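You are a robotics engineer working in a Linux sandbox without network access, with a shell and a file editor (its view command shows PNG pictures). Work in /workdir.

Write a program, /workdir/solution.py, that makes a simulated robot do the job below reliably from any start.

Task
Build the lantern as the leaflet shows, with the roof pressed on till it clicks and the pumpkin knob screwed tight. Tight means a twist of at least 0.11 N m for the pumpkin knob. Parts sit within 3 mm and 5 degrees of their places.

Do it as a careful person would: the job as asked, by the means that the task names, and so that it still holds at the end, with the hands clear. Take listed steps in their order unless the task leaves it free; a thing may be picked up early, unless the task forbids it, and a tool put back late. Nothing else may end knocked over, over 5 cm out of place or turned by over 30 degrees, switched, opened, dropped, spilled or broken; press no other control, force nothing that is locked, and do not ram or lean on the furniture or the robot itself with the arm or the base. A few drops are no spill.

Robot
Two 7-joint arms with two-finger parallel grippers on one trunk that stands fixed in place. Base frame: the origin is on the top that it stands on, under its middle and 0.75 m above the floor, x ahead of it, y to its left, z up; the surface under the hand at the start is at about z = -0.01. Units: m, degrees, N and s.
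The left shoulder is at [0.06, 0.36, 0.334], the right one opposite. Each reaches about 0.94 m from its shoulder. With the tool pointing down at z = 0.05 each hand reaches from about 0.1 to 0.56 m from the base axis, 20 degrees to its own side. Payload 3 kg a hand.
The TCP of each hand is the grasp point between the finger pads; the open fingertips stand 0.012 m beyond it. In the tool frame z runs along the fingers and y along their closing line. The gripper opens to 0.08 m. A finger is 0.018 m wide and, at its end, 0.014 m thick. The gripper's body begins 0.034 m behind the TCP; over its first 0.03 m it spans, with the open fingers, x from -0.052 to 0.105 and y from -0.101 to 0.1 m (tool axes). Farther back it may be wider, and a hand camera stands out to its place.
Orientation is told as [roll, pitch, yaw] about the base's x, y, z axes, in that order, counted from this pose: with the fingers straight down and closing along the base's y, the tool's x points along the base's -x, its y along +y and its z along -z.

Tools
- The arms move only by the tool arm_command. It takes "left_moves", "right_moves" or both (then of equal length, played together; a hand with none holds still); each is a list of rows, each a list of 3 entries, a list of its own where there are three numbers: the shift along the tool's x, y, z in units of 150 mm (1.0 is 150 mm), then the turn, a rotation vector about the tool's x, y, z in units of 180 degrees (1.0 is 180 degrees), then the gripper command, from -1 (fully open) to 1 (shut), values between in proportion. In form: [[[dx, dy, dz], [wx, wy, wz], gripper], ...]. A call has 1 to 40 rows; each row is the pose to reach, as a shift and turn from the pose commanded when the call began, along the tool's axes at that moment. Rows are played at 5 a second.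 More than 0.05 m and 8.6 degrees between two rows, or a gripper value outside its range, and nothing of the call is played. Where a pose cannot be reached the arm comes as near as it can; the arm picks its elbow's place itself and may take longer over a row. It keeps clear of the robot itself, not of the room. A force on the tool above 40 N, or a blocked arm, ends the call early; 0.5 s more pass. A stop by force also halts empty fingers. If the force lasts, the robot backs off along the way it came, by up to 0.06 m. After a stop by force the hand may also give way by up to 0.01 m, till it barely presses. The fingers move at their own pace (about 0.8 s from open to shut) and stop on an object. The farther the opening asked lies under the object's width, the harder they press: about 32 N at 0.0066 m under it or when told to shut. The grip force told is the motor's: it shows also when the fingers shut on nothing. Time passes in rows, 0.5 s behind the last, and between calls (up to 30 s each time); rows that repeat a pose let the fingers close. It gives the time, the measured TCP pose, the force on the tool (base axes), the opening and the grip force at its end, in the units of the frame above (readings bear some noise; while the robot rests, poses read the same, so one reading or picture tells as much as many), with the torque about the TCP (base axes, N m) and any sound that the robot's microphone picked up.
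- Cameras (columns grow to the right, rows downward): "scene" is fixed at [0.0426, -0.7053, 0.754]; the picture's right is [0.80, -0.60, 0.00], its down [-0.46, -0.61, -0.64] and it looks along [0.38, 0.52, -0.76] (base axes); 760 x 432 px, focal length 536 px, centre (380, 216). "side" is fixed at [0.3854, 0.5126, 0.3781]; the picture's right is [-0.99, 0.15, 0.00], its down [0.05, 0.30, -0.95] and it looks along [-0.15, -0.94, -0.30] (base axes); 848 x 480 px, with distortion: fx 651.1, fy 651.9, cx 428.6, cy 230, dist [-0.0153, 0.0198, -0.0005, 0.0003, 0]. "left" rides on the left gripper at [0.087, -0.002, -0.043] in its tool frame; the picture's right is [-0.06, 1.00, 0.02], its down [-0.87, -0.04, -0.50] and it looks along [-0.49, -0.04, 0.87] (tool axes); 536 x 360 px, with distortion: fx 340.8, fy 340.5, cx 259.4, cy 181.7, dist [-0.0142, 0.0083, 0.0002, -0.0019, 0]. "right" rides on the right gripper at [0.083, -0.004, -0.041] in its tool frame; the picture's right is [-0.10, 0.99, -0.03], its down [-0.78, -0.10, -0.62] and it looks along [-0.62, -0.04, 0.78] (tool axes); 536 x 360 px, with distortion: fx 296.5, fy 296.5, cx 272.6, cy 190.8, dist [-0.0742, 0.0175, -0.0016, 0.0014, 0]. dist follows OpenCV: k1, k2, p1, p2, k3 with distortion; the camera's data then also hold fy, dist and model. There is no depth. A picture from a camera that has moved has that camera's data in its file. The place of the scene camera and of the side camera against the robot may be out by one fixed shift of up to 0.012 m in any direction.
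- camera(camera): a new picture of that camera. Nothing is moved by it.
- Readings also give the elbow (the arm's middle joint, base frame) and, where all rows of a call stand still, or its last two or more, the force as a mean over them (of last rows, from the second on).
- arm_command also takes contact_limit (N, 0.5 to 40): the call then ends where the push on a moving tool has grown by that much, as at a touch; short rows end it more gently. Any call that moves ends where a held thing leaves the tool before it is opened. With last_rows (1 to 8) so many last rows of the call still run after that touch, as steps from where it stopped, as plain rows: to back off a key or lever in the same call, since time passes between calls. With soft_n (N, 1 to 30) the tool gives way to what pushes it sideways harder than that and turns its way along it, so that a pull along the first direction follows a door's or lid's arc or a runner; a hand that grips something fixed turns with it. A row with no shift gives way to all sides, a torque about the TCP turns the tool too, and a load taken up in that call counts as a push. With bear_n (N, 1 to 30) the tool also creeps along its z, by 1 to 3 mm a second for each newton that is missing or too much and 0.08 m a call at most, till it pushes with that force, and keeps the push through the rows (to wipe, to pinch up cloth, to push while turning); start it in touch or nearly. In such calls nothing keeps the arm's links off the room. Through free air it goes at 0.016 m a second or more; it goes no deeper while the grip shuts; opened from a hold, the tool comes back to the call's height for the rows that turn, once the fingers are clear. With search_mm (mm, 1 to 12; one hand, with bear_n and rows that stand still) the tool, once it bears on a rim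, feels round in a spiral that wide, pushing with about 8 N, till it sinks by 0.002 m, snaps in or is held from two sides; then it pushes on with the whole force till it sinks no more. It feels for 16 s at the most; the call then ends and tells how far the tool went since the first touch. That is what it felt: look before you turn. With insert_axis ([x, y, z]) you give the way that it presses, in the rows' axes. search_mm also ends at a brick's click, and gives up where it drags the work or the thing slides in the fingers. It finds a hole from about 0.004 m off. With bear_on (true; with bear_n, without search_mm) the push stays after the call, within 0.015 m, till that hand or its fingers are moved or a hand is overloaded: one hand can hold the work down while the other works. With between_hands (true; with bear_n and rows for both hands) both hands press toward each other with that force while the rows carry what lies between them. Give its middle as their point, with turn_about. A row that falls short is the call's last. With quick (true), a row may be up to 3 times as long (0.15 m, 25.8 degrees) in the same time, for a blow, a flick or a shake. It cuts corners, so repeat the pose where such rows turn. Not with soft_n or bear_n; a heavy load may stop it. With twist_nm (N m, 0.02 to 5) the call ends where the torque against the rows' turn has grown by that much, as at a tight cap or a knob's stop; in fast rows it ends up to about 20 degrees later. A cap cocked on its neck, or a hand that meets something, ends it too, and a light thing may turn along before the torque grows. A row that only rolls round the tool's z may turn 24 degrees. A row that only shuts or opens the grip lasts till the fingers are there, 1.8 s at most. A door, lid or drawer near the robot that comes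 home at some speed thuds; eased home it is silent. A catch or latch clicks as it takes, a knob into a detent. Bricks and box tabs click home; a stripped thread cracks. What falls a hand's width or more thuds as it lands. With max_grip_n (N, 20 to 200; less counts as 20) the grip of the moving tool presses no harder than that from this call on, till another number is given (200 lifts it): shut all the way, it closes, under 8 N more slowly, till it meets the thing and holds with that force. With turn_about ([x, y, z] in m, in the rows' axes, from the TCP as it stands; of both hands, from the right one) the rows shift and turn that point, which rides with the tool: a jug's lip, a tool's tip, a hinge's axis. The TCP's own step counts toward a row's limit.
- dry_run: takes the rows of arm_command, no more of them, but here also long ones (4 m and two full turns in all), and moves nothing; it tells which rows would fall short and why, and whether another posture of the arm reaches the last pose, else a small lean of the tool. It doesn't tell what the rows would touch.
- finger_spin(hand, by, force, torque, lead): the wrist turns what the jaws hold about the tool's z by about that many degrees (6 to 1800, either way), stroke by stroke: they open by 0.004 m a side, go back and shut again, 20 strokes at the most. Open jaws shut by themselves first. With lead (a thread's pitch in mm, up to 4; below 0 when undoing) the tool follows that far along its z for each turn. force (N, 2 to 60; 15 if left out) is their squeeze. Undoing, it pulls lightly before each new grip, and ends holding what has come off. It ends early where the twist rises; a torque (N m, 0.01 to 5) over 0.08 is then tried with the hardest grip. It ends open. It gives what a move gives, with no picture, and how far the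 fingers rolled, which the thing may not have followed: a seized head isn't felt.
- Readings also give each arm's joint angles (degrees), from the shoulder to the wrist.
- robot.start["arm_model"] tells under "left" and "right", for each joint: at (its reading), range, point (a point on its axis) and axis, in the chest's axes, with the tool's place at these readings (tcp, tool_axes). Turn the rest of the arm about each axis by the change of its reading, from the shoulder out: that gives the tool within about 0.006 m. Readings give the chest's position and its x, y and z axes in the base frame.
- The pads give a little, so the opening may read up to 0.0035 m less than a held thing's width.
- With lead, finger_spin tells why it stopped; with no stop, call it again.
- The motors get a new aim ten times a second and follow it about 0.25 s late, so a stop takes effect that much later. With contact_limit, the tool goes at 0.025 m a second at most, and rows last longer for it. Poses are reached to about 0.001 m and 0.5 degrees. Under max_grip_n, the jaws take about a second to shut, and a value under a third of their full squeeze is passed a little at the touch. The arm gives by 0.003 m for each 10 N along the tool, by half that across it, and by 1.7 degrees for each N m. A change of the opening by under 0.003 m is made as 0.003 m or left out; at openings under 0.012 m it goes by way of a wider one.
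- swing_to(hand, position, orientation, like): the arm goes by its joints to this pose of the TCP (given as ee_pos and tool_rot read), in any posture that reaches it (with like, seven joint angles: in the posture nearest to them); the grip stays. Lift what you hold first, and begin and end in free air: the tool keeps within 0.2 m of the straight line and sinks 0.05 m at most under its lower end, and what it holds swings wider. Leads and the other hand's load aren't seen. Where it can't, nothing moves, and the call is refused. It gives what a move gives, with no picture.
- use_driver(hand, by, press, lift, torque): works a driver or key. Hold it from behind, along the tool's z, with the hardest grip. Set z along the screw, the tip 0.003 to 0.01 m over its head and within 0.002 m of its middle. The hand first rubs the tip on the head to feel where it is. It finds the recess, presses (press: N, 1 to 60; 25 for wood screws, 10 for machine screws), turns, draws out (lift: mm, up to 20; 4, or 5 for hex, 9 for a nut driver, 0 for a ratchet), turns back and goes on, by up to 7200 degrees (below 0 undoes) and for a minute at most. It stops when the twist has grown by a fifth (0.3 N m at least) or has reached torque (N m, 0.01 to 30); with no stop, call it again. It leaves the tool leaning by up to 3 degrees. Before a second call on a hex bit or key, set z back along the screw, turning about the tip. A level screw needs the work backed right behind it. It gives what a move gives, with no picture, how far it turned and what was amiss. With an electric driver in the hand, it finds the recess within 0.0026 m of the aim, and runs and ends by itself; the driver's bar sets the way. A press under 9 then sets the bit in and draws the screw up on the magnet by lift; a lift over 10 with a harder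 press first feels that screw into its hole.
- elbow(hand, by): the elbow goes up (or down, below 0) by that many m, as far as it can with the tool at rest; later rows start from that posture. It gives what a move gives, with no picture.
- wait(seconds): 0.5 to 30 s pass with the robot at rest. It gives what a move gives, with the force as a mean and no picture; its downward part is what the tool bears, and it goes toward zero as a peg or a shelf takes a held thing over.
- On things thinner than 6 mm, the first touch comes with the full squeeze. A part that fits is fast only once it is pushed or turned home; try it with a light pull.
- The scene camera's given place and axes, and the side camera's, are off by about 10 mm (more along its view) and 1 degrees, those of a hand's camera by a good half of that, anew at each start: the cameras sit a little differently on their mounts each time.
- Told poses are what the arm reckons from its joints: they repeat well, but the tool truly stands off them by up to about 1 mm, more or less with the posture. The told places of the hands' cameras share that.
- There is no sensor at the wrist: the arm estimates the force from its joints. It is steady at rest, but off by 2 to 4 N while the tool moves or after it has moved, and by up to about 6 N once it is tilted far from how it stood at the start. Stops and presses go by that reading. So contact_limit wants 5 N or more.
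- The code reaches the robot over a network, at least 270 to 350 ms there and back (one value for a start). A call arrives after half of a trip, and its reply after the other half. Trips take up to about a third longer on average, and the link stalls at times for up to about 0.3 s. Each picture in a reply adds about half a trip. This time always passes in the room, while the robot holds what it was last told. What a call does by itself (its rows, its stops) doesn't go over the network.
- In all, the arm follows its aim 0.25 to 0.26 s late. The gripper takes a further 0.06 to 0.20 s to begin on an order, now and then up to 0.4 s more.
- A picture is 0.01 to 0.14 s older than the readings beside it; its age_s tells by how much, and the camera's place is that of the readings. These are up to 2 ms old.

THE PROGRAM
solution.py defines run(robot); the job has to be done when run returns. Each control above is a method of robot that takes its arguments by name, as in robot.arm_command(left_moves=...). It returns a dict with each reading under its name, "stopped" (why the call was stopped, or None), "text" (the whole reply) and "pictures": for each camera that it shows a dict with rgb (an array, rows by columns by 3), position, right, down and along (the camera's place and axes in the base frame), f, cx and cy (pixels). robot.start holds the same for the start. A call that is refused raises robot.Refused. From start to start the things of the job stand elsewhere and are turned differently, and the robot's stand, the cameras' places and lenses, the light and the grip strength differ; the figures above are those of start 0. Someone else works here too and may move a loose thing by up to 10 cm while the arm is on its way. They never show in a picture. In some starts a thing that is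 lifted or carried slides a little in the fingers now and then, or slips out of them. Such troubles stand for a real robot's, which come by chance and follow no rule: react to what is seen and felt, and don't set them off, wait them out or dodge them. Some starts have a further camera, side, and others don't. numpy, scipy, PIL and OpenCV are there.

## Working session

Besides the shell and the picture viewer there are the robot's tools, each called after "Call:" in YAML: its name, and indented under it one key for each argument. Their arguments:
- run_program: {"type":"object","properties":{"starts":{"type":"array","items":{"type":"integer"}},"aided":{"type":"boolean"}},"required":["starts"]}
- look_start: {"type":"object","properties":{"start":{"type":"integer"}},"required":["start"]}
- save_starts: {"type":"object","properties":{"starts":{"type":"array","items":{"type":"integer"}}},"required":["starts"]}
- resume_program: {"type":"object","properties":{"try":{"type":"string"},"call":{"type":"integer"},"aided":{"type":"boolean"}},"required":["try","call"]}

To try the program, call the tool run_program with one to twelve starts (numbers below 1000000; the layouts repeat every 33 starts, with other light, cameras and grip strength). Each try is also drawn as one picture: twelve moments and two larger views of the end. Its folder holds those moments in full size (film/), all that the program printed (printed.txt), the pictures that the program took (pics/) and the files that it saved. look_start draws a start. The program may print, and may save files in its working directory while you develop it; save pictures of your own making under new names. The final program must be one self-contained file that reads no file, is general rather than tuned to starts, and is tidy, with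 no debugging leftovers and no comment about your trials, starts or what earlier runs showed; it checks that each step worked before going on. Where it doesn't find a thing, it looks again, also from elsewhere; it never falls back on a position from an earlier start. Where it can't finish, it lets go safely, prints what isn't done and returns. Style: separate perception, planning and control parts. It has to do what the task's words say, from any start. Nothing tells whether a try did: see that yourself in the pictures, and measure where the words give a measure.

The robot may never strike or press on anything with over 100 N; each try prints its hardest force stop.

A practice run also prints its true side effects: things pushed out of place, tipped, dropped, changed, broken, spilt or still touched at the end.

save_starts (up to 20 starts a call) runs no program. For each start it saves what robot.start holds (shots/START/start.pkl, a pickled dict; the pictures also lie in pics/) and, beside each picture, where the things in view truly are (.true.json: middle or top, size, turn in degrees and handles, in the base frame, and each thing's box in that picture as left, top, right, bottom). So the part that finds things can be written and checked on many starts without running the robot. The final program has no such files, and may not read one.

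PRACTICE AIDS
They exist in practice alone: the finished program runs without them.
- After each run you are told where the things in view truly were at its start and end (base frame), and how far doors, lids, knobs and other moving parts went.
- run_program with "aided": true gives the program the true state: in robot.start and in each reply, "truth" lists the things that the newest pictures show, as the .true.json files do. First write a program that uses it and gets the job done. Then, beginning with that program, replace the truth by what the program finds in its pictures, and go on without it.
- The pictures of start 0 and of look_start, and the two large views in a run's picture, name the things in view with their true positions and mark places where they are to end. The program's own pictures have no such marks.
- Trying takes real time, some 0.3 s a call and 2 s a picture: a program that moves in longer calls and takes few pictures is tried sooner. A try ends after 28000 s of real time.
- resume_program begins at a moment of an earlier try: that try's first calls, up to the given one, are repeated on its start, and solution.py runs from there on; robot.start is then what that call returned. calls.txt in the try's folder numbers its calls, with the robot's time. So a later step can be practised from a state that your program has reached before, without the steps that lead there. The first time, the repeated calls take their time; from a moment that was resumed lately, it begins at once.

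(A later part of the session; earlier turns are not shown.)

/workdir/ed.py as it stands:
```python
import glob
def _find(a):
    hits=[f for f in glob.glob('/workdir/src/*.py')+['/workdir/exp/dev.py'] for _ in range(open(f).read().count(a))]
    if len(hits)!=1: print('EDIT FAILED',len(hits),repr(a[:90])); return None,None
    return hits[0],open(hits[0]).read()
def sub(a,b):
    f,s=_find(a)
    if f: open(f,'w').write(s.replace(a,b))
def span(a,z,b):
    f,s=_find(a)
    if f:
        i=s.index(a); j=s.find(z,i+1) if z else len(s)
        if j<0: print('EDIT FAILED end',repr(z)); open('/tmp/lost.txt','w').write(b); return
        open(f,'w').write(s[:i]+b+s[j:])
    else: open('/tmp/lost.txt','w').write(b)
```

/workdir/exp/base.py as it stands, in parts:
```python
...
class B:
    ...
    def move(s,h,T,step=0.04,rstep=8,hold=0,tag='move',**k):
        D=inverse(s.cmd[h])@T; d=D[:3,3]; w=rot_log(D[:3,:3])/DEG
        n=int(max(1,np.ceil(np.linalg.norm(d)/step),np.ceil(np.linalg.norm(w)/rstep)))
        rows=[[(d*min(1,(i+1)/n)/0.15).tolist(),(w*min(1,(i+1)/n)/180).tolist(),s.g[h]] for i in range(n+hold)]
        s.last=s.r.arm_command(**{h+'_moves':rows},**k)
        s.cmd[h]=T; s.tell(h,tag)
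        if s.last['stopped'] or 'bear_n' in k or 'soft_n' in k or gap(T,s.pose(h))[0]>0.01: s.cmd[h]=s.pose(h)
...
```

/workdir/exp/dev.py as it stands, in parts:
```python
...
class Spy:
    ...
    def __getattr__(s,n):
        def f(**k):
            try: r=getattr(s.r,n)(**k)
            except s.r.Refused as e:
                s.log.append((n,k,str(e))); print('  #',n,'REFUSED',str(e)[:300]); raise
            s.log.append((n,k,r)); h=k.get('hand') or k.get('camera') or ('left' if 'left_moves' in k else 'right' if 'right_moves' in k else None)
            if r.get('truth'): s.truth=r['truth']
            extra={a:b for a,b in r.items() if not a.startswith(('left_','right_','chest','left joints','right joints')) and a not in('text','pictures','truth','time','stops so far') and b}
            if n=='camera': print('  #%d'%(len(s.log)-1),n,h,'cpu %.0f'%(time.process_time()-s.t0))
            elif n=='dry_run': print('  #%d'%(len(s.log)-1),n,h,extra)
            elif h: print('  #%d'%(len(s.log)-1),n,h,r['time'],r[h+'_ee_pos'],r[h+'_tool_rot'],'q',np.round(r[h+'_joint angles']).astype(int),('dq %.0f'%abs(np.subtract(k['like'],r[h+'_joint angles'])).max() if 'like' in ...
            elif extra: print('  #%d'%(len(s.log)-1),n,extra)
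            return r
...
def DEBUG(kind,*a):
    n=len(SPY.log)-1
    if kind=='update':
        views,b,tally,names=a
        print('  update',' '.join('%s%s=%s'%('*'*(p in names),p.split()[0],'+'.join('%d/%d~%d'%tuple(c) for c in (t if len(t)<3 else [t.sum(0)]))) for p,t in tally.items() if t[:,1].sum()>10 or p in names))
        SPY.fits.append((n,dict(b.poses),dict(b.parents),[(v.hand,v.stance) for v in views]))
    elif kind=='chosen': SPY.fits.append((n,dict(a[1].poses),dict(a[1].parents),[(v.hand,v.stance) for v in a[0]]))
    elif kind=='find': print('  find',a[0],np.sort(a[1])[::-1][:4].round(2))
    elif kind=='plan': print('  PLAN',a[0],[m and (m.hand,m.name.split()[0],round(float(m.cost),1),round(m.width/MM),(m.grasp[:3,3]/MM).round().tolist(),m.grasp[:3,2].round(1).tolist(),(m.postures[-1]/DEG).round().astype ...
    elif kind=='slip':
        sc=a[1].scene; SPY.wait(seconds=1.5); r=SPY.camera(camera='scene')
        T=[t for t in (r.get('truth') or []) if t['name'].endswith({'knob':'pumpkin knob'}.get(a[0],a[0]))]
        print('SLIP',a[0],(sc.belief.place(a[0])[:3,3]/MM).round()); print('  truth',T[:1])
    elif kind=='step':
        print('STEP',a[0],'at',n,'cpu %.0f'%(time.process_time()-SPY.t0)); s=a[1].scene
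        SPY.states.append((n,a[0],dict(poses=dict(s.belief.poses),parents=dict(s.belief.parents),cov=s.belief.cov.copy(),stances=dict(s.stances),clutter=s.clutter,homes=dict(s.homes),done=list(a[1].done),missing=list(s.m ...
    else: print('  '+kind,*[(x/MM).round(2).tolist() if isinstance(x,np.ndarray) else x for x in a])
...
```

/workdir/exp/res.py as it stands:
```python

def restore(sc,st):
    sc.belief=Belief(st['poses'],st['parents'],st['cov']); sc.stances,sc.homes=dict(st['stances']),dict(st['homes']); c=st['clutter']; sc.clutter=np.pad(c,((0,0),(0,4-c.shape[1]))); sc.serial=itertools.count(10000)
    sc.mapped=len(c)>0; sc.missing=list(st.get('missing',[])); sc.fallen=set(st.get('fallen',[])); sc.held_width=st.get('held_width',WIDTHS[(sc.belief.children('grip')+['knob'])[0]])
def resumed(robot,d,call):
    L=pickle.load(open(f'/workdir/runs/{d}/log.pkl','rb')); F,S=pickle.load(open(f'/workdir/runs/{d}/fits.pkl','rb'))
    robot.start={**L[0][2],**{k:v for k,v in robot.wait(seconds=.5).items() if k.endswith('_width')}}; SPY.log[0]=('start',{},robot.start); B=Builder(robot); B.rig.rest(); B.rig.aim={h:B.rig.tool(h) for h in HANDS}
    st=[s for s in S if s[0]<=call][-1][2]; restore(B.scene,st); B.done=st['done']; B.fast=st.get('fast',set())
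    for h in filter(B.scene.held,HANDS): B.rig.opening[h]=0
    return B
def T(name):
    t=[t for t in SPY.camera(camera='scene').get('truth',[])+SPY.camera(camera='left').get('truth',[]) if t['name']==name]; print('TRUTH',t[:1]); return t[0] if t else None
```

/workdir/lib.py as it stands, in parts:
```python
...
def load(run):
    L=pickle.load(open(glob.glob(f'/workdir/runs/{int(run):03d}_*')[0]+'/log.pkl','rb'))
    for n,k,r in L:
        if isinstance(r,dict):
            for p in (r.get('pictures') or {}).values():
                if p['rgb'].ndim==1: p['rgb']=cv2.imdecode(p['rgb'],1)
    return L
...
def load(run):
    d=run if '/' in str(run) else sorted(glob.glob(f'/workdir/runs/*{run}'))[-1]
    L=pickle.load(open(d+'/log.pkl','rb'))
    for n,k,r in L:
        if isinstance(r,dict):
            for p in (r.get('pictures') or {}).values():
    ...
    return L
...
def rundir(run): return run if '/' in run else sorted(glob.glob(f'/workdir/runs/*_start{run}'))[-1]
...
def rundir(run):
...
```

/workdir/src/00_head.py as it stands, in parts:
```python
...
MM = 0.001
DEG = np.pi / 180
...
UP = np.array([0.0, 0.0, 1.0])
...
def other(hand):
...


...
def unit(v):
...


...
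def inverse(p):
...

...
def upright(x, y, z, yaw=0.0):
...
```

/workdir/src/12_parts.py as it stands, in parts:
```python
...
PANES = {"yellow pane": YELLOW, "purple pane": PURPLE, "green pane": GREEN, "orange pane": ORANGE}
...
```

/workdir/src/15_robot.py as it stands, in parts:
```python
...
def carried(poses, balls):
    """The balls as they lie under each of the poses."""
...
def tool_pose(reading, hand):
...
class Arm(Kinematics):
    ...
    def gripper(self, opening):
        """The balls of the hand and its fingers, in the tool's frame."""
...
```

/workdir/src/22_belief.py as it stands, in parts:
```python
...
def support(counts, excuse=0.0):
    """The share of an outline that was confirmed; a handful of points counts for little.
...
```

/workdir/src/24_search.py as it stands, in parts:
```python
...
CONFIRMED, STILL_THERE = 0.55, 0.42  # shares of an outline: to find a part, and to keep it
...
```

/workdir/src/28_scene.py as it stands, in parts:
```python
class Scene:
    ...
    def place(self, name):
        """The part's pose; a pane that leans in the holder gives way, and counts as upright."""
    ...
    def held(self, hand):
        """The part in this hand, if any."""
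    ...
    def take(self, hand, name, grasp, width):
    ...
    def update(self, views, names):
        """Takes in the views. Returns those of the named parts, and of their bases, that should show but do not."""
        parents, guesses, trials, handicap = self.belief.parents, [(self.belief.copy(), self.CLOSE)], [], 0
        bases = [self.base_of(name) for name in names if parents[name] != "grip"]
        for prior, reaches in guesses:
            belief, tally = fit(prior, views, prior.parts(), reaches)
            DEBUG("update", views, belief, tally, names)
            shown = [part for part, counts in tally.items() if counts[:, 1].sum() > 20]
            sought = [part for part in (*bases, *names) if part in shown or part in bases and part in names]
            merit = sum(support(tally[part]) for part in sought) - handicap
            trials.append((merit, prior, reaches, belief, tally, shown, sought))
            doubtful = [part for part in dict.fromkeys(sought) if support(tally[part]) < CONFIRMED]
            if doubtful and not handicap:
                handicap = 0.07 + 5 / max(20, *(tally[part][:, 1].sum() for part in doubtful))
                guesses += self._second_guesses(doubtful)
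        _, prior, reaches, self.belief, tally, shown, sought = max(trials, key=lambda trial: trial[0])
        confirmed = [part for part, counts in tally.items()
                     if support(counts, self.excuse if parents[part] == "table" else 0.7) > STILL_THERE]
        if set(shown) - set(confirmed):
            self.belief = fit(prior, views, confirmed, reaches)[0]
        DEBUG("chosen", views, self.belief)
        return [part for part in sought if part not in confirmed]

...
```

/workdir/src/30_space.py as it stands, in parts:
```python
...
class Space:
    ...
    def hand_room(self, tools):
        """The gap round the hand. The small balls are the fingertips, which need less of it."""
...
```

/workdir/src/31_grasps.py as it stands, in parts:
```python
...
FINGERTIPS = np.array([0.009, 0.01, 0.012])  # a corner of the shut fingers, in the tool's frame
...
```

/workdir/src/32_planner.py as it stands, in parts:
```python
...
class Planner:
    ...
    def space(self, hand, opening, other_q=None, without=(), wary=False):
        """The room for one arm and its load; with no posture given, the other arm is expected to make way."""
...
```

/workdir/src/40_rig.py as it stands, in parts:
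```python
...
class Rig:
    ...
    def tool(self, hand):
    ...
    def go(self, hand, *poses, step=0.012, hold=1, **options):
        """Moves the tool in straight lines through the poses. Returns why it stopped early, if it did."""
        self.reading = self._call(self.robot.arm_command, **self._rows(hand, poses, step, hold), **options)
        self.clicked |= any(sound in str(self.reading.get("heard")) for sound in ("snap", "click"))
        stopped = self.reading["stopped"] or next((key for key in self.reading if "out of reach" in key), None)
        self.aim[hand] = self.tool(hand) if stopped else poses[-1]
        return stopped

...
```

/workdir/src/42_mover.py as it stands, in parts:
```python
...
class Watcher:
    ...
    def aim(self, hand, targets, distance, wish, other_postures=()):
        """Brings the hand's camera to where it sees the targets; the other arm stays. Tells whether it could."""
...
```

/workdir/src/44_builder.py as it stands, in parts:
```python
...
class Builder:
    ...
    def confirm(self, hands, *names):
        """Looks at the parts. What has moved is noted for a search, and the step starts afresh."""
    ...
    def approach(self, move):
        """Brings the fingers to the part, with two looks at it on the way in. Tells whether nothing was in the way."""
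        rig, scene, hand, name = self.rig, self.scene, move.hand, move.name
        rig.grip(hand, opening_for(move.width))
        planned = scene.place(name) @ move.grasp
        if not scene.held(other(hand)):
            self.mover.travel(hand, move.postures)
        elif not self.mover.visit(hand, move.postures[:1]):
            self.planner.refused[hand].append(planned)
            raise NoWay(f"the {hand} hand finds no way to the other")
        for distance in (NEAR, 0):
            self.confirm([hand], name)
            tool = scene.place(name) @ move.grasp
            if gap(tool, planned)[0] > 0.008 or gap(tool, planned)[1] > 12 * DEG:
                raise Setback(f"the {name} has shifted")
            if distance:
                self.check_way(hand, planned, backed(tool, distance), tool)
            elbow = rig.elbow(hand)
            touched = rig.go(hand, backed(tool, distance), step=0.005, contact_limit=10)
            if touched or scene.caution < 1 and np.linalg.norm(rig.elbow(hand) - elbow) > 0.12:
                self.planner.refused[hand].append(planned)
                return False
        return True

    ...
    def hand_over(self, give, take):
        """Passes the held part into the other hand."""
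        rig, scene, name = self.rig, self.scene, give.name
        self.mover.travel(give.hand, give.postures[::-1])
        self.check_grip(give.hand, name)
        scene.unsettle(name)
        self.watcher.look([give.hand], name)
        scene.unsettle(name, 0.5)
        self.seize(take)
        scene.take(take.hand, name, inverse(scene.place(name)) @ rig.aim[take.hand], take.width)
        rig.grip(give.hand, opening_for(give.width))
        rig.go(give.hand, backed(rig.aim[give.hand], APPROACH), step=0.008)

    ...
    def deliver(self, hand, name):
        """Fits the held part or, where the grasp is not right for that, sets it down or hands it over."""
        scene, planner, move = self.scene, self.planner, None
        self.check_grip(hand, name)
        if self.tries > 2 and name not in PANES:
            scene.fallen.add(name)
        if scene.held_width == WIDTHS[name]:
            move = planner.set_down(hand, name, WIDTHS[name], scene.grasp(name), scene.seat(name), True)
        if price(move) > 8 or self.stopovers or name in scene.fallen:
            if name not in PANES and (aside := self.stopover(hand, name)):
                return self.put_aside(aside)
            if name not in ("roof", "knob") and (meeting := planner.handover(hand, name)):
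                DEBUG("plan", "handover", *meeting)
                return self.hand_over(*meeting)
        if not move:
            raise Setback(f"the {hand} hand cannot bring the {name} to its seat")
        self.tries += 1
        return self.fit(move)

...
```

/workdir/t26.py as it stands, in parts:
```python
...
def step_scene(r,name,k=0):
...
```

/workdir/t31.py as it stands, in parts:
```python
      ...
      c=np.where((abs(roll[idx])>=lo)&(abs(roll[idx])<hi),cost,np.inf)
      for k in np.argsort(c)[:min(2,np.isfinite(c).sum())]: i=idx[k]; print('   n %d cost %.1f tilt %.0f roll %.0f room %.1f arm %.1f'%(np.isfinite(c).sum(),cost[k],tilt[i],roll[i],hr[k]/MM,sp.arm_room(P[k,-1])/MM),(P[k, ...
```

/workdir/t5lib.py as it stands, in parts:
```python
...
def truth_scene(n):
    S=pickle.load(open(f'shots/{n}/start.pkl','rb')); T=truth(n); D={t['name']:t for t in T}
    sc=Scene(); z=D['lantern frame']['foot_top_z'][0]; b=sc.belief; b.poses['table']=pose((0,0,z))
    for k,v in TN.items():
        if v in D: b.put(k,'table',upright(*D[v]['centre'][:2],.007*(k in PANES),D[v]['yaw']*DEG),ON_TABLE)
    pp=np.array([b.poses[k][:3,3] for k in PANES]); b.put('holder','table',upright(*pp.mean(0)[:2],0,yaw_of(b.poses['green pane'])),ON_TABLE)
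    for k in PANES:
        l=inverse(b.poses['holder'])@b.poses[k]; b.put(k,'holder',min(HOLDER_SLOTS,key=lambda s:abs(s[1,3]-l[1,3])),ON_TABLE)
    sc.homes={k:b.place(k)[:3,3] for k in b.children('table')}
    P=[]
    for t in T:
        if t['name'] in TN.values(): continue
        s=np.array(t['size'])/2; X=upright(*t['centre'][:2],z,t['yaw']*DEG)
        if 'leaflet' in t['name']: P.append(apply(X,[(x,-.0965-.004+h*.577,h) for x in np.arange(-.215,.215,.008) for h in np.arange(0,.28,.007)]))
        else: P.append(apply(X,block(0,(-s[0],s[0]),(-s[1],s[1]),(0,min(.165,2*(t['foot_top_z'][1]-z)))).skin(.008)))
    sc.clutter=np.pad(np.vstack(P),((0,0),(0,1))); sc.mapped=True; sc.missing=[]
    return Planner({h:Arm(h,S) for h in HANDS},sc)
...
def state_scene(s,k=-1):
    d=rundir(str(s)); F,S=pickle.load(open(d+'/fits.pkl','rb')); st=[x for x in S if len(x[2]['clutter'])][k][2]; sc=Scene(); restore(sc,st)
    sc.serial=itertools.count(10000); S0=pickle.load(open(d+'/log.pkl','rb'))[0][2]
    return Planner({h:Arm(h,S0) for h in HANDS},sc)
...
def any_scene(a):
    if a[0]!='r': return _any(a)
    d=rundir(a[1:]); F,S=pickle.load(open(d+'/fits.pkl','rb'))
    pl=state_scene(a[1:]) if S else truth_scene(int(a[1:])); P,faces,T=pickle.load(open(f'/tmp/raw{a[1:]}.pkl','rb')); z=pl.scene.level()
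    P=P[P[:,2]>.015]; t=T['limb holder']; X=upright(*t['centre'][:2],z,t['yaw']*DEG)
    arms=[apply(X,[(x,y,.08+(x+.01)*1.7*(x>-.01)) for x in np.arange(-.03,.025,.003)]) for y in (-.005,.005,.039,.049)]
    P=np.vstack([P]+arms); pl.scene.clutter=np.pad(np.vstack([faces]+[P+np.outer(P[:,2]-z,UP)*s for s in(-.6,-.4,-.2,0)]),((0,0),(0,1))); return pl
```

```bash
cd /workdir && cat > t37.py <<'EOF'
"""drags of the knob: contact height, clearance to the true limb holder, and result"""
from t5lib import *
for r in sys.argv[1:]:
    d=rundir(r); L=pickle.load(open(d+'/log.pkl','rb')); pl=step_scene(r,'knob'); arm=pl.arms['right']; sc=pl.scene
    def tr(name,n,step):
        while 0<=n<len(L):
            if isinstance(L[n][2],dict) and L[n][0] in('camera','start'):
                for t in L[n][2].get('truth') or []:
                    if t['name']==name: return t
            n+=step
    for n,(c,k,R) in enumerate(L):
        if c=='arm_command' and k.get('contact_limit')==22 and R['right_gripper_width']<.001 and 'right_moves' in k:
            P=L[n-1][2]; tool=tool_pose(P,'right'); a,b=tr('pumpkin knob',n,-1),tr('pumpkin knob',n,1); h,h2=tr('limb holder',n,-1),tr('limb holder',n,1)
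            corner=tool[:3,3]-tool[:3,:3]@(np.sign(tool[2,:3])*FINGERTIPS); way=unit((tool_pose(R,'right')-tool)[:3,3]*(1,1,0)); rel=corner-a['centre']
            s=np.array(h['size'])/2; X=upright(*h['centre'],h['yaw']*DEG); B=carried(inverse(X)@tool,arm.gripper(0.)); g=np.linalg.norm(np.maximum(abs(B[:,:3])-s,0),axis=1)-B[:,3]
            sc.caution=0; sp=pl.space('right',0.,without=['knob']); r0=sp.hand_room(tool[None])[0]; sc.caution=1; sp=pl.space('right',0.,without=['knob']); r1=sp.hand_room(tool[None])[0]
            print(r,n,'tilt %.0f'%(np.arccos(-tool[2,2])/DEG),'way',way[:2].round(1),'corner along %.0f side %.0f z %.1f'%(rel@way/MM,rel@np.cross(UP,way)/MM,(corner[2]-h['foot_top_z'][0])/MM),'true gap %.1f map %.1f/%.1f'%(g.min()/MM,r0/MM,r1/MM),'knob t%.0f>%.0f moved %.0f'%(a['tilt'],b['tilt'],np.linalg.norm(np.subtract(a['centre'],b['centre']))/MM),'holder %.0f'%(np.linalg.norm(np.subtract(h['centre'],h2['centre']))/MM),'Fz',P['right_contact_force'][2],R['right_contact_force'][2])
EOF
python3 t37.py 42_148 42_181 42_214 41_49 41_82 41_115 37_16 37_49
```

```text
Traceback (most recent call last):
  File "/workdir/t37.py", line 4, in <module>
    d=rundir(r); L=pickle.load(open(d+'/log.pkl','rb')); pl=step_scene(r,'knob'); arm=pl.arms['right']; sc=pl.scene
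                                                            ^^^^^^^^^^
NameError: name 'step_scene' is not defined. Did you mean: 'state_scene'?
```

```bash
cd /workdir && sed -i 's/^from t5lib import \*/from t26 import */' t37.py && python3 t37.py 42_148 42_181 42_214 41_49 41_82 41_115 37_16 37_49; sed -n 62,116p src/15_robot.py
```

```text
42_148 552 tilt 51 way [0.9 0.4] corner along -6 side -0 z 26.6 true gap 3.1 map 4.5/-25.0 knob t0>0 moved 11 holder 0 Fz 4.0 1.0
42_148 592 tilt 56 way [0.9 0.4] corner along -7 side -1 z 28.0 true gap 4.6 map 4.7/-24.7 knob t0>0 moved 1 holder 0 Fz 6.4 1.9
42_148 627 tilt 53 way [0.9 0.4] corner along -6 side 0 z 27.5 true gap 0.0 map 1.2/-27.8 knob t0>44 moved 15 holder 23 Fz 6.2 1.9
42_148 702 tilt 54 way [0.9 0.4] corner along -8 side 1 z 30.4 true gap 7.5 map 8.3/-24.7 knob t44>90 moved 13 holder 0 Fz 6.5 1.9
42_181 758 tilt 51 way [0.7 0.7] corner along -7 side -3 z 26.7 true gap 4.9 map 4.4/-25.2 knob t0>0 moved 43 holder 0 Fz 4.2 12.9
42_181 794 tilt 40 way [ 1. -0.] corner along -7 side 0 z 25.1 true gap 8.7 map 6.0/-5.0 knob t0>0 moved 62 holder 0 Fz 4.5 3.3
41_49 647 tilt 51 way [0.9 0.4] corner along -6 side -1 z 28.0 true gap 4.2 map 5.4/-24.9 knob t0>0 moved 11 holder 0 Fz 0.3 -3.8
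41_49 782 tilt 56 way [0.9 0.4] corner along -7 side -0 z 27.7 true gap 8.0 map -3.2/-28.7 knob t0>70 moved 22 holder 0 Fz 7.1 -1.8
41_82 538 tilt 51 way [0.9 0.4] corner along -6 side -2 z 28.6 true gap 3.1 map 4.0/-23.0 knob t0>0 moved 8 holder 0 Fz 3.8 -2.0
41_82 646 tilt 51 way [0.4 0.9] corner along -8 side -1 z 28.2 true gap -1.8 map 2.3/-22.5 knob t0>69 moved 36 holder 0 Fz 3.7 -0.5
41_82 679 tilt 51 way [ 1. -0.] corner along -8 side -0 z 30.6 true gap -15.2 map -2.0/-3.6 knob t69>90 moved 13 holder 3 Fz 10.0 -0.7
41_82 711 tilt 45 way [1. 0.] corner along -7 side -1 z 32.6 true gap 12.9 map 13.9/13.6 knob t90>141 moved 19 holder 0 Fz 16.5 0.0
41_82 746 tilt 48 way [ 0.9 -0.4] corner along -7 side -1 z 29.1 true gap 27.4 map 17.0/2.4 knob t141>142 moved 8 holder 0 Fz 3.0 -0.7
41_82 781 tilt 35 way [1. 0.] corner along -7 side 0 z 29.6 true gap 19.1 map 24.9/11.4 knob t142>142 moved 10 holder 0 Fz 8.8 0.4
41_115 529 tilt 52 way [0.7 0.7] corner along -3 side -2 z 28.6 true gap 1.8 map 0.9/-29.7 knob t0>44 moved 13 holder 1 Fz 8.3 2.1
41_115 569 tilt 35 way [1. 0.] corner along -7 side -1 z 30.4 true gap 9.4 map 0.4/-11.1 knob t44>90 moved 15 holder 0 Fz 5.3 0.4
41_115 610 tilt 55 way [0.7 0.7] corner along -5 side -2 z 32.0 true gap 31.6 map 0.7/-15.2 knob t90>142 moved 17 holder 0 Fz 10.1 2.5
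37_16 483 tilt 51 way [0.7 0.7] corner along -6 side 0 z 28.5 true gap 6.2 map 6.7/-23.2 knob t0>0 moved 59 holder 0 Fz 10.8 8.0
37_49 491 tilt 51 way [0.4 0.9] corner along -7 side -3 z 28.1 true gap 8.3 map 5.2/-24.8 knob t0>0 moved 1 holder 0 Fz 0.5 -3.5
37_49 652 tilt 53 way [0.7 0.7] corner along -6 side -1 z 28.2 true gap 0.8 map 1.4/-26.1 knob t0>0 moved 61 holder 0 Fz -0.6 -1.1
        [beads((0, 0, 0.02), (0, 0, 0.06), 0.056, 2), beads((-0.05, 0.04, 0.025), (-0.082, 0.1, 0), 0.06, 2)],
        [beads((0, 0, -0.22), (0, 0.035, -0.18), 0.056, 2), beads((0, 0.075, -0.14), (0, 0.09, -0.05), 0.04, 3),
         beads((0, 0.04, 0), (0, 0.08, 0), 0.053, 2)],
        [beads((0, 0, 0.008), (0.045, 0, 0), 0.053, 2), beads((0.088, 0.035, 0), (0.088, -0.015, 0), 0.05, 2)])]
    LINK_BALLS = sum(map(len, LINKS))
    FOOT = np.vstack([beads((0, 0, -0.22), (0, 0, -0.04), 0.062, 6), beads((0, 0, -0.3), (0, 0, -0.26), 0.072, 2),
                      beads((-0.09, 0, -0.3), (-0.04, 0, -0.3), 0.082, 2)])
    KEEP_OUT = np.array([(0.0055, 0.0063, -0.237, 0.0905, 0.06), (-0.069, 0.002, -0.258, 0.091, 0.037)])
    HAND = np.vstack([beads((-0.008, -0.09, -0.046), (-0.008, 0.09, -0.046), 0.013, 13),
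                      beads((0.008, -0.09, -0.046), (0.008, 0.09, -0.046), 0.013, 13),
                      beads((0, -0.078, -0.078), (0, 0.078, -0.078), 0.031, 7),
                      beads((0, 0, -0.105), (0, 0, -0.14), 0.047, 2),
                      beads((0, 0.045, -0.127), (0, 0.068, -0.125), 0.027, 2),
                      beads((-0.043, -0.012, -0.053), (-0.043, 0.012, -0.053), 0.0125, 2),
                      beads((-0.038, 0, -0.068), (-0.038, 0, -0.074), 0.02, 2)])
    ROUGH_HAND = np.vstack([beads((0, -0.06, -0.07), (0, 0.06, -0.07), 0.052, 3),
                            beads((0, -0.03, -0.01), (0, 0.03, -0.01), 0.028, 2),
                            beads((0.05, 0, -0.07), (0.095, 0, -0.055), 0.028, 2),
                            beads((0, 0, -0.13), (0, 0.04, -0.125), 0.05, 2)])

    def __init__(self, hand, start):
        super().__init__(hand, start)
        self.outward = np.sign(self.shoulder[1])
        self.body = [balls * np.where(np.arange(4) == 1 + k % 2, -self.outward, 1) for k, balls in enumerate(self.LINKS)]
        self.bracket = inverse(tool_pose(start, hand)) @ camera_pose(start["pictures"][hand])
        camera = apply(self.bracket, (0, 0, -0.015))
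        self.hand = np.vstack([self.HAND, beads((0.04, 0, -0.08), camera, 0.012, 4), beads(camera, camera, 0.023, 1)])
        self.foot = carried(pose(self.shoulder), self.FOOT)
        self.keep_out = self.KEEP_OUT * (1, -self.outward, 1, 1, 1) + np.pad(self.shoulder, (0, 2))
        self.plate = block(BLACK, (-0.16, 0.095), (-0.095, 0.095), (-MM, 0)).skin(0.008) + self.shoulder * (1, 1, 0)

    def gripper(self, opening):
        """The balls of the hand and its fingers, in the tool's frame."""
        tip, root = opening / 2 + 0.007, opening / 2 + 0.013
        return np.vstack([self.hand] + [rows for side in (-1, 1) for rows in (
            beads((0, side * tip, 0.003), (0, side * tip, -0.007), 0.0095, 2),
            beads((-0.0115, side * (tip + 0.007), 0.012), (0.0115, side * (tip + 0.007), 0.012), 0, 2),
            beads((0, side * root, -0.018), (0, side * root, -0.03), 0.014, 2))])

    @staticmethod
    def guard(opening):
        """The hand as the robot reckons it when it keeps it out of the drums round the arms' feet."""
        side = opening / 2 / MM
        quarter = np.array([(6, side + 11, 6, 11), (6, side + 16, -13, 6), (7, 86, -47, 19), (7, 45, -47, 19)])
        half = np.vstack([quarter, quarter * (-1, 1, 1, 1),
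                          (0, 79, -78, 28), (-53, 16, -45, 3), (108, 12, -68, 5), (95, 11, -51, 6)])
        return np.vstack([half, half * (1, -1, 1, 1)]) * MM

    def balls(self, q, hand=ROUGH_HAND):
        """The balls of the moving links from the shoulder out, then those given for the hand."""
        frames = self.frames(q)
        return np.concatenate([carried(frames[..., i, :, :], balls) for i, balls in enumerate(self.body)]
                              + [carried(frames[..., 7, :, :], hand)], axis=-2)
```

```bash
cd /workdir && cat > /tmp/e.py <<'EOF'
from ed import *
sub('''support(counts, self.excuse if parents[part] == "table" else 0.7) > STILL_THERE]''','''support(counts, max(self.excuse, 0.7 * (parents[part] != "table"))) > STILL_THERE]''')
sub('''            self.confirm([hand], name)
            tool = scene.place(name) @ move.grasp
''','''            (self.watcher.look if scene.held(other(hand)) and scene.excuse else self.confirm)([hand], name)
            tool = scene.place(name) @ move.grasp
''')
sub('''        if self.tries > 2 and name not in PANES:
''','''        if self.tries > (4 if name in PANES else 2):
''')
sub('''        scene.take(take.hand, name, inverse(scene.place(name)) @ rig.aim[take.hand], take.width)
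''','''        scene.take(take.hand, name, inverse(scene.place(name)) @ rig.aim[take.hand], take.width)
        self.tries = 0
''')
EOF
PYTHONPATH=. python3 /tmp/e.py; ./seg 42_145 62 104 'camera|dry_run' | cut -c1-230; echo; ./seg 42_181 90 186 'camera|dry_run|sw [LR]|update' | cut -c1-200
```

```text
#63 sw L [0.1439 0.0645 0.3966] [4.7 34.2 -75.7] q [ 75 -22 2 130 -4 106 0] dq 1 F [0.7 2.8 0.6] 0.04 g 0.08 0.1
update
find frame [0.95 0.15 0.1 0.1 ]
find holder [0.57 0.14]
find roof [0.99 0.4 0.31 0.21]
find candle [0.89 0.46 0.4 0.36]
find knob [0.94 0.35 0.26 0.22]
update frame=1387/1471~31 holder=515/553~5 yellow=202/380~132 purple=277/358~19 green=166/212~19 orange=178/290~67 roof=669/669~0 candle=162/179~16 knob=109/109~0
STEP candle at 65 cpu 21
PLAN candle [('left' 'candle' 2.9 38 [0.0 0.0 46.0] [-0.1 -0.2 -1.0] [-88 42 11 -107 -38 158 59]) None]
#66 go L [0.1442 0.0645 0.3966] [4.7 34.3 -75.7] q [ 75 -22 2 130 -4 106 0] F [0.7 2.4 0.7] 0.03 g 0.051 0.0
#67 sw R [-0.0138 -0.7844 0.5395] [0.1 -4.6 -100.1] q [-98 -25 -2 115 -1 85 1] dq 2 F [-1.6 0.1 -1.1] 0.01 g 0.08 0.1
#68 sw L [0.3596 0.1319 0.4554] [2.2 14.7 -38.1] q [ 36 -23 2 122 -2 96 0] dq 1 F [-2.0 1.6 -0.1] 0.0 g 0.051 0.0
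#69 sw L [0.4905 0.3603 0.5394] [0.0 -5.2 -0.1] q [ 0 -25 0 115 0 85 0] dq 0 F [0.4 -0.2 0.1] 0.15 g 0.051 0.1
#70 sw R [-0.0138 -0.7844 0.5394] [0.0 -4.7 -100.0] q [-98 -25 -2 115 -1 85 1] dq 2 F [-1.1 -0.1 0.1] 0.02 g 0.08 0.1
Setback: the left arm finds no way
STEP candle at 70 cpu 32
PLAN candle [('right' 'candle' 3.4 38 [0.0 0.0 46.0] [-0.6 -0.1 -0.8] [23 5 0 -171 8 141 1]) ('right' 'candle' 3.4 38 [0.0 0.0 46.0] [-0.6 -0.1 -0.8] [23 5 0 -171 8 141 1])]
#71 go R [-0.0147 -0.7847 0.5393] [0.0 -4.7 -100.0] q [-98 -25 -2 115 -1 85 1] F [-1.0 -1.1 -0.3] -0.01 g 0.051 0.0
#72 sw R [0.2732 -0.7382 0.4228] [-0.2 2.2 -68.0] q [-62 -21 1 127 0 76 7] dq 2 F [-1.3 -0.1 -0.2] -0.1 g 0.051 0.1
#73 sw R [0.4378 -0.5071 0.3102] [-1.9 8.9 -36.2] q [-22 -18 0 140 0 67 14] dq 0 F [-0.5 -0.7 0.7] 0.06 g 0.051 0.1
#74 sw R [0.2641 -0.2707 0.1145] [0.0 35.0 14.8] q [ 20 -7 1 164 4 57 3] dq 2 F [0.1 -0.4 0.8] 0.12 g 0.051 0.0
update roof=55/55~0 *candle=59/69~10 knob=32/40~3
#78 go R [0.2338 -0.2796 0.0686] [0.0 35.0 14.8] q [ 21 0 1 169 6 46 2] F [-1.1 -0.7 -0.5] 0.14 g 0.051 0.0
update *candle=80/83~3
#81 go R [0.2167 -0.2832 0.044] [-0.1 35.0 14.8] q [ 21 5 2 171 7 39 1] F [0.2 -1.2 -0.6] 0.07 g 0.051 0.1
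#82 go R [0.2167 -0.2832 0.044] [-0.1 35.0 14.8] q [ 21 5 2 171 7 39 1] F [0.2 -1.2 -0.6] 0.07 g 0.0374 39.6
#83 go R [0.2556 -0.2739 0.1166] [0.0 35.0 14.8] q [ 20 -8 1 166 5 58 3] F [0.3 0.3 -1.0] -0.07 g 0.0374 39.6
STEP candle at 83 cpu 74
#84 sw R [0.3881 -0.2784 0.2165] [0.7 18.0 -1.5] q [ 10 -16 2 152 6 61 10] dq 0 F [-0.5 -0.1 -1.7] 0.13 g 0.0374 39.8
#85 sw R [0.3702 0.0198 0.1545] [0.1 34.8 29.9] q [ 23 26 26 112 0 77 20] dq 1 F [-0.3 0.3 -1.1] 0.14 g 0.0374 39.9
update frame=253/282~28 holder=36/38~1 yellow=59/63~3 purple=50/58~0 orange=25/27~0 roof=18/18~0 knob=12/17~3 *candle=52/52~0
#89 go R [0.37 0.0199 0.0478] [0.1 34.8 29.9] q [ 25 38 23 112 -4 66 21] F [-0.2 -1.1 -0.4] 0.16 g 0.0374 40.0
#90 go R [0.3699 0.0197 0.0443] [0.0 35.0 29.8] q [ 26 39 23 111 -4 66 21] F [-1.8 -0.6 3.3] 0.21 g 0.0374 39.6
#91 go R [0.3699 0.0195 0.0433] [0.0 35.0 29.8] q [ 26 39 23 111 -4 66 21] F [-0.4 -0.8 -0.3] 0.16 g 0.0513 0.1
#92 go R [0.3923 0.0326 0.0954] [0.0 34.9 29.9] q [ 25 36 23 106 -3 74 20] F [0.1 0.4 -0.4] 0.07 g 0.0513 0.1
STEP candle at 92 cpu 74
PLAN candle [('left' 'candle' 1.3 38 [0.0 0.0 46.0] [0.0 0.0 -1.0] [-45 21 -2 -144 3 165 175]) None]
#93 go L [0.491 0.36 0.5394] [0.0 -5.1 -0.2] q [ 0 -25 0 115 0 85 0] F [0.5 -0.1 0.2] 0.15 g 0.051 0.0
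#94 sw R [0.4678 -0.0027 0.3477] [-12.3 7.3 39.3] q [ 22 4 24 111 -13 75 10] dq 3 F [-0.7 -0.7 0.5] 0.06 g 0.0513 0.2
#95 sw R [0.4912 -0.3603 0.5398] [0.1 -5.0 -0.2] q [ 0 -25 0 115 0 85 0] dq 0 F [-0.1 0.1 0.7] 0.0 g 0.0513 0.0
#96 sw L [0.4741 0.2816 0.3566] [-13.7 7.3 -33.7] q [ 12 -15 -5 130 8 78 -28] dq 1 F [1.0 2.7 -0.8] 0.29 g 0.051 0.1
#97 sw L [0.3789 0.1351 0.1706] [-6.4 -3.6 -173.6] q [ 34 -7 2 153 -3 41 -135] dq 1 F [-1.5 2.2 -0.2] -0.02 g 0.051 0.1
#98 sw L [0.3695 0.0197 0.1291] [-0.2 0.0 135.0] q [ 40 7 8 145 -2 28 -176] dq 4 F [-1.2 1.4 -1.4] 0.07 g 0.051 0.0
update frame=17/17~0 holder=34/38~1 yellow=67/74~0 purple=31/34~0 orange=18/19~0 *candle=0/98~0
update frame=17/17~0 holder=34/38~1 yellow=67/74~0 purple=31/34~0 orange=18/19~0 *candle=0/98~0
Setback: the candle was not where it had been
STEP candle at 100 cpu 81
#101 sw L [0.3976 0.005 0.3298] [4.8 22.7 159.7] q [ 44 -19 3 147 -10 30 -147] dq 1 F [1.0 0.6 -2.0] -0.07 g 0.051 0.1
#104 sw L [0.3937 0.1279 0.3087] [5.0 6.0 -100.4] q [ 32 -24 5 148 -7 55 -60] dq 2 F [0.1 1.4 0.8] 0.02 g 0.051 0.0

#90 go L [0.4111 -0.0096 0.0995] [0.2 -24.2 179.7] q [ 30 24 12 122 14 54 -148] F [0.8 0.1 -1.1] -0.13 g 0.0503 0.0
#91 sw L [0.3899 -0.01 0.1296] [0.0 0.0 180.0] q [ 44 12 4 138 -2 30 -131] dq 3 F [1.4 0.2 -0.6] 0.01 g 0.0503 0.0
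#95 go L [0.3897 -0.0103 0.0739] [0.0 -0.2 179.9] q [ 44 20 4 138 -3 23 -129] F [0.2 0.4 0.4] -0.08 g 0.0503 0.0
#98 go L [0.3898 -0.0101 0.0447] [0.0 -0.2 179.9] q [ 44 24 4 137 -4 19 -129] F [1.0 -0.7 -0.3] 0.01 g 0.0503 0.1
#99 go L [0.3898 -0.0101 0.0447] [0.0 -0.2 180.0] q [ 44 24 4 137 -4 19 -129] F [1.0 -0.6 -0.2] 0.01 g 0.0377 36.8
#100 go L [0.3898 -0.0097 0.1299] [0.1 -0.1 180.0] q [ 44 11 4 138 -1 30 -131] F [0.4 0.7 -0.2] -0.05 g 0.0063 0.0 {'stopped': 'stopped in row 12 (left hand): the held thing left the tool; the command
SLIP candle [390. -10. 83.]
truth [{'name': 'battery candle' 'centre': [0.361 -0.057 0.018] 'size': [0.038 0.038 0.071] 'yaw': 148.0 'tilt': 90 'foot_top_z': [-0.007 0.043]}]
#103 go L [0.3898 -0.0097 0.1297] [0.0 -0.1 180.0] q [ 44 12 4 138 -1 30 -131] F [0.5 0.7 -0.4] -0.05 g 0.0511 0.0
Setback: the candle slipped out of the fingers
STEP candle at 103 cpu 40
#104 sw R [-0.015 -0.7846 0.5393] [0.1 -4.7 -100.2] q [-98 -25 -2 115 -1 85 1] dq 2 F [-1.9 0.4 -0.6] 0.03 g 0.0799 0.0
#105 sw L [0.4147 -0.0036 0.3271] [0.7 19.8 175.6] q [ 44 -13 5 138 -19 41 -124] dq 1 F [-0.2 0.0 -0.1] 0.03 g 0.0511 0.1
#108 sw R [-0.0147 -0.7844 0.539] [0.0 -4.8 -100.2] q [-98 -25 -2 115 -1 85 1] dq 2 F [-1.8 0.9 -0.6] 0.02 g 0.0799 0.0
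#109 sw L [0.3659 0.0915 0.308] [1.9 2.8 -84.0] q [ 40 -22 3 146 -3 58 -40] dq 1 F [1.5 0.1 1.0] -0.07 g 0.0511 0.0
find candle [0.87 0.77 0.72 0.67]
#112 sw R [-0.0148 -0.7845 0.539] [0.0 -4.8 -100.2] q [-98 -25 -2 115 -1 85 1] dq 2 F [-1.6 0.7 -0.4] 0.03 g 0.0799 0.1
#113 sw L [0.3575 -0.0744 0.1467] [0.7 20.0 -84.2] q [ 59 21 -1 118 -10 60 -20] dq 2 F [0.4 0.8 -0.5] -0.11 g 0.0511 0.0
#116 sw R [-0.0147 -0.7845 0.539] [0.0 -4.8 -100.2] q [-98 -25 -2 115 -1 85 1] dq 2 F [-0.8 1.3 0.1] 0.06 g 0.0799 0.1
#117 sw L [0.3805 -0.1041 0.1369] [-27.4 13.6 -156.4] q [ 63 32 -3 101 -14 74 -86] dq 3 F [-0.5 0.4 0.2] -0.09 g 0.0511 0.0
find candle [0.91 0.83 0.81 0.73]
STEP candle at 119 cpu 45
PLAN shove [('left' 'candle' 4.9 41 [9.0 0.0 53.0] [-0.8 0.0 -0.6] [-81 40 17 -112 23 124 27])]
#120 go L [0.3804 -0.1041 0.1371] [-27.3 13.6 -156.2] q [ 63 32 -3 101 -14 74 -86] F [-0.7 0.4 0.3] -0.1 g 0.054 0.0
#121 sw R [-0.0148 -0.7845 0.539] [0.0 -4.8 -100.2] q [-98 -25 -2 115 -1 85 1] dq 2 F [-0.7 1.2 -0.1] 0.05 g 0.0799 0.0
#122 sw L [0.3263 -0.1189 0.0923] [6.2 38.9 -108.4] q [ 81 36 -13 106 -23 68 -27] dq 3 F [-0.7 -0.5 0.1] -0.12 g 0.054 0.1
#126 go L [0.3428 -0.0885 0.0502] [6.1 38.9 -108.5] q [ 79 38 -14 110 -25 61 -26] F [-0.5 -1.9 0.4] 0.0 g 0.054 0.1
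#129 go L [0.3516 -0.0721 0.027] [6.1 38.9 -108.5] q [ 78 40 -14 112 -26 57 -26] F [-0.6 -0.1 0.9] -0.05 g 0.054 0.0
#130 go L [0.3517 -0.0719 0.0274] [6.2 38.8 -108.5] q [ 78 40 -14 112 -26 57 -26] F [-1.1 -0.5 3.2] -0.12 g 0.0374 36.4
#131 go L [0.38 -0.1004 0.0276] [6.1 38.9 -108.5] q [ 77 44 -15 104 -24 60 -29] F [-0.5 0.5 3.6] -0.08 g 0.0374 36.6
#132 go L [0.3798 -0.1002 0.0272] [6.1 38.9 -108.5] q [ 77 44 -15 104 -24 60 -29] F [-1.3 -0.2 0.5] -0.23 g 0.054 0.1
#133 go L [0.3662 -0.1254 0.0769] [6.1 38.9 -108.5] q [ 79 40 -14 101 -23 67 -30] F [-0.5 -0.1 0.3] -0.15 g 0.054 0.1
STEP candle at 133 cpu 122
#134 sw R [-0.0148 -0.7845 0.539] [0.0 -4.8 -100.2] q [-98 -25 -2 115 -1 85 1] dq 2 F [-0.6 1.2 -0.1] 0.05 g 0.0799 0.0
#135 go L [0.3662 -0.1245 0.1071] [6.1 38.8 -108.5] q [ 79 37 -14 102 -24 69 -31] F [0.0 0.0 -0.2] -0.16 g 0.054 0.1
#136 sw L [0.3978 -0.0317 0.3271] [0.4 19.9 -84.5] q [ 57 5 -4 111 -10 81 -28] dq 3 F [0.2 -0.7 -0.3] -0.11 g 0.054 0.1
#139 sw R [-0.0148 -0.7846 0.539] [0.0 -4.8 -100.2] q [-98 -25 -2 115 -1 85 1] dq 2 F [-0.4 1.5 0.0] 0.03 g 0.0799 0.0
#140 sw L [0.338 -0.1711 0.2923] [29.5 17.5 -11.2] q [ 66 35 -2 72 -4 106 48] dq 0 F [0.3 0.5 -0.8] -0.14 g 0.054 0.1
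find candle [0.88 0.78 0.74 0.69]
#143 sw R [0.1715 -0.7762 0.5388] [-0.2 -5.0 -75.0] q [-73 -25 -2 115 -1 85 1] dq 2 F [-1.2 -0.2 -1.3] 0.0 g 0.0799 0.0
#144 sw L [0.4083 -0.124 0.1396] [14.5 27.6 -16.9] q [56 40 -4 86 6 85 30] dq 2 F [1.0 0.0 -0.2] -0.08 g 0.054 0.1
#147 sw R [0.172 -0.7761 0.5396] [-0.1 -5.0 -75.1] q [-73 -25 -2 115 -1 85 1] dq 2 F [-1.3 -0.6 -1.0] 0.03 g 0.0799 0.0
#148 sw L [0.3804 -0.0661 0.1471] [1.7 3.0 -84.3] q [ 53 15 1 129 -5 38 -27] dq 2 F [1.3 1.1 0.3] -0.07 g 0.054 0.0
find candle [0.92 0.84 0.82 0.74]
STEP candle at 150 cpu 128
PLAN candle [('left' 'candle' 4.5 38 [4.0 -0.0 46.0] [-0.9 0.0 -0.5] [-78 41 18 -110 17 132 43]) None]
#151 go L [0.3804 -0.0662 0.1469] [1.6 3.1 -84.1] q [ 53 15 1 129 -5 38 -26] F [1.1 0.7 0.0] -0.04 g 0.0511 0.0
#152 sw L [0.3643 -0.1302 0.0956] [-0.3 30.0 -119.2] q [ 79 35 -15 106 -18 59 -43] dq 3 F [0.0 -0.1 0.1] -0.1 g 0.0511 0.0
#156 go L [0.3769 -0.1059 0.0479] [-0.2 30.0 -119.1] q [ 76 38 -15 109 -19 52 -42] F [0.9 0.2 1.3] 0.06 g 0.0511 0.1
#159 go L [0.3845 -0.0933 0.0226] [-0.2 30.0 -119.1] q [ 75 41 -15 110 -20 49 -42] F [0.0 0.6 0.7] -0.11 g 0.0511 0.0
#160 go L [0.3845 -0.0932 0.0226] [-0.2 30.0 -119.1] q [ 75 41 -15 110 -20 49 -42] F [0.2 0.6 0.6] -0.12 g 0.0366 35.9
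#161 go L [0.3673 -0.1237 0.098] [-0.2 29.9 -119.1] q [ 78 34 -16 108 -18 59 -43] F [0.1 0.9 -1.0] -0.17 g 0.0366 37.7
STEP candle at 161 cpu 146
PLAN handover [('left' 'candle' 1.5 38 [4.0 -0.0 46.0] [-0.9 0.0 -0.5] [-14 -4 2 -151 -70 111 -68]) ('right' 'candle' 1.5 38 [0.0 0.0 6.0] [-0.0 0.0 1.0] [-39 69 80 -141 -12 175 -43])]
#162 sw L [0.3787 0.042 0.1389] [-7.8 31.2 -9.8] q [ 45 15 -8 129 26 64 12] dq 1 F [1.1 0.4 -2.2] -0.14 g 0.0366 37.0
#163 sw L [0.3995 0.1312 0.2189] [44.5 48.5 126.3] q [ 16 -4 -4 151 70 69 68] dq 2 F [0.9 -1.1 -2.1] -0.23 g 0.0366 36.2
#166 go R [0.1715 -0.7763 0.5397] [-0.1 -5.0 -75.1] q [-73 -25 -2 115 -1 85 1] F [-0.8 -0.2 -1.9] 0.08 g 0.0511 0.1
#167 sw R [0.4136 -0.3959 0.346] [5.7 38.6 -31.5] q [-86 -28 63 127 29 108 -3] dq 3 F [-2.1 0.4 0.5] 0.03 g 0.0511 0.1
#168 sw R [0.3927 -0.281 0.21] [48.8 30.4 -0.8] q [-50 -6 41 149 48 81 -24] dq 1 F [-3.1 0.1 0.1] -0.17 g 0.0511 0.1
#169 sw R [0.4121 -0.2251 0.1051] [9.3 4.7 -2.1] q [-51 3 70 159 20 22 3] dq 4 F [-1.0 -0.4 -1.5] 0.01 g 0.0511 0.0
#170 sw R [0.4244 0.0191 0.2665] [47.9 -51.7 48.8] q [-56 69 86 146 -14 15 -42] dq 2 F [-3.7 1.3 -2.7] -0.23 g 0.0511 0.0
#174 go R [0.4125 0.0675 0.2421] [49.6 -52.3 47.4] q [-45 70 81 143 -14 8 -42] F [-3.5 0.2 -1.1] -0.26 g 0.0511 0.0
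#177 go R [0.4067 0.0947 0.2306] [49.6 -52.3 46.9] q [-39 70 79 141 -14 4 -42] F [-3.9 -0.7 -1.0] -0.33 g 0.0511 0.1
#178 go R [0.4066 0.0946 0.2305] [49.6 -52.3 46.9] q [-39 70 79 141 -14 4 -42] F [-3.9 -0.9 -0.9] -0.29 g 0.0374 36.7
#179 go L [0.3996 0.131 0.2186] [44.3 48.5 126.1] q [ 16 -4 -4 151 70 69 68] F [0.9 -1.2 -1.3] -0.22 g 0.0507 0.1
#180 go L [0.4201 0.2029 0.2592] [44.3 48.5 126.1] q [ 10 -8 -10 148 58 77 71] F [0.5 -2.1 0.3] -0.36 g 0.0507 0.1
STEP candle at 180 cpu 148
PLAN handover [('right' 'candle' 2.2 38 [0.0 -0.0 7.0] [-0.0 -0.0 1.0] [19 -22 -17 -159 88 96 -108]) ('left' 'candle' 2.2 38 [0.0 0.0 46.0] [0.0 0.0 -1.0] [37 81 -86 -145 27 200 -45])]
#181 sw R [0.3763 0.0939 0.2445] [-3.8 -44.8 95.7] q [-35 35 83 146 -14 -1 -44] dq 1 F [-1.8 -0.3 -3.2] -0.22 g 0.0374 37.4
#182 sw R [0.3784 -0.0098 0.1257] [-1.7 -37.8 109.2] q [-41 44 69 150 -22 8 -66] dq 1 F [-1.8 2.1 -0.9] 0.05 g 0.0374 36.9
#183 sw R [0.3291 0.0832 0.1959] [1.8 -16.0 110.3] q [-24 22 78 138 -15 30 -46] dq 1 F [-0.8 -0.1 -2.3] -0.02 g 0.0374 36.9
#184 sw R [0.3763 -0.0663 0.1198] [16.6 -0.3 119.4] q [ -8 16 48 139 -11 48 -70] dq 1 F [0.0 0.4 -0.8] -0.03 g 0.0374 36.7
#185 sw R [0.3453 -0.1503 0.1748] [37.8 -18.7 77.2] q [ -2 -3 23 149 38 66 -89] dq 7 F [-1.8 0.6 -0.1] 0.03 g 0.0374 37.3
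#186 sw R [0.3996 -0.1486 0.3598] [90.2 -60.1 -0.1] q [ 18 -22 -16 159 88 84 -109] dq 0 F [-4.4 0.0 -1.6] -0.38 g 0.0374 37.2
```

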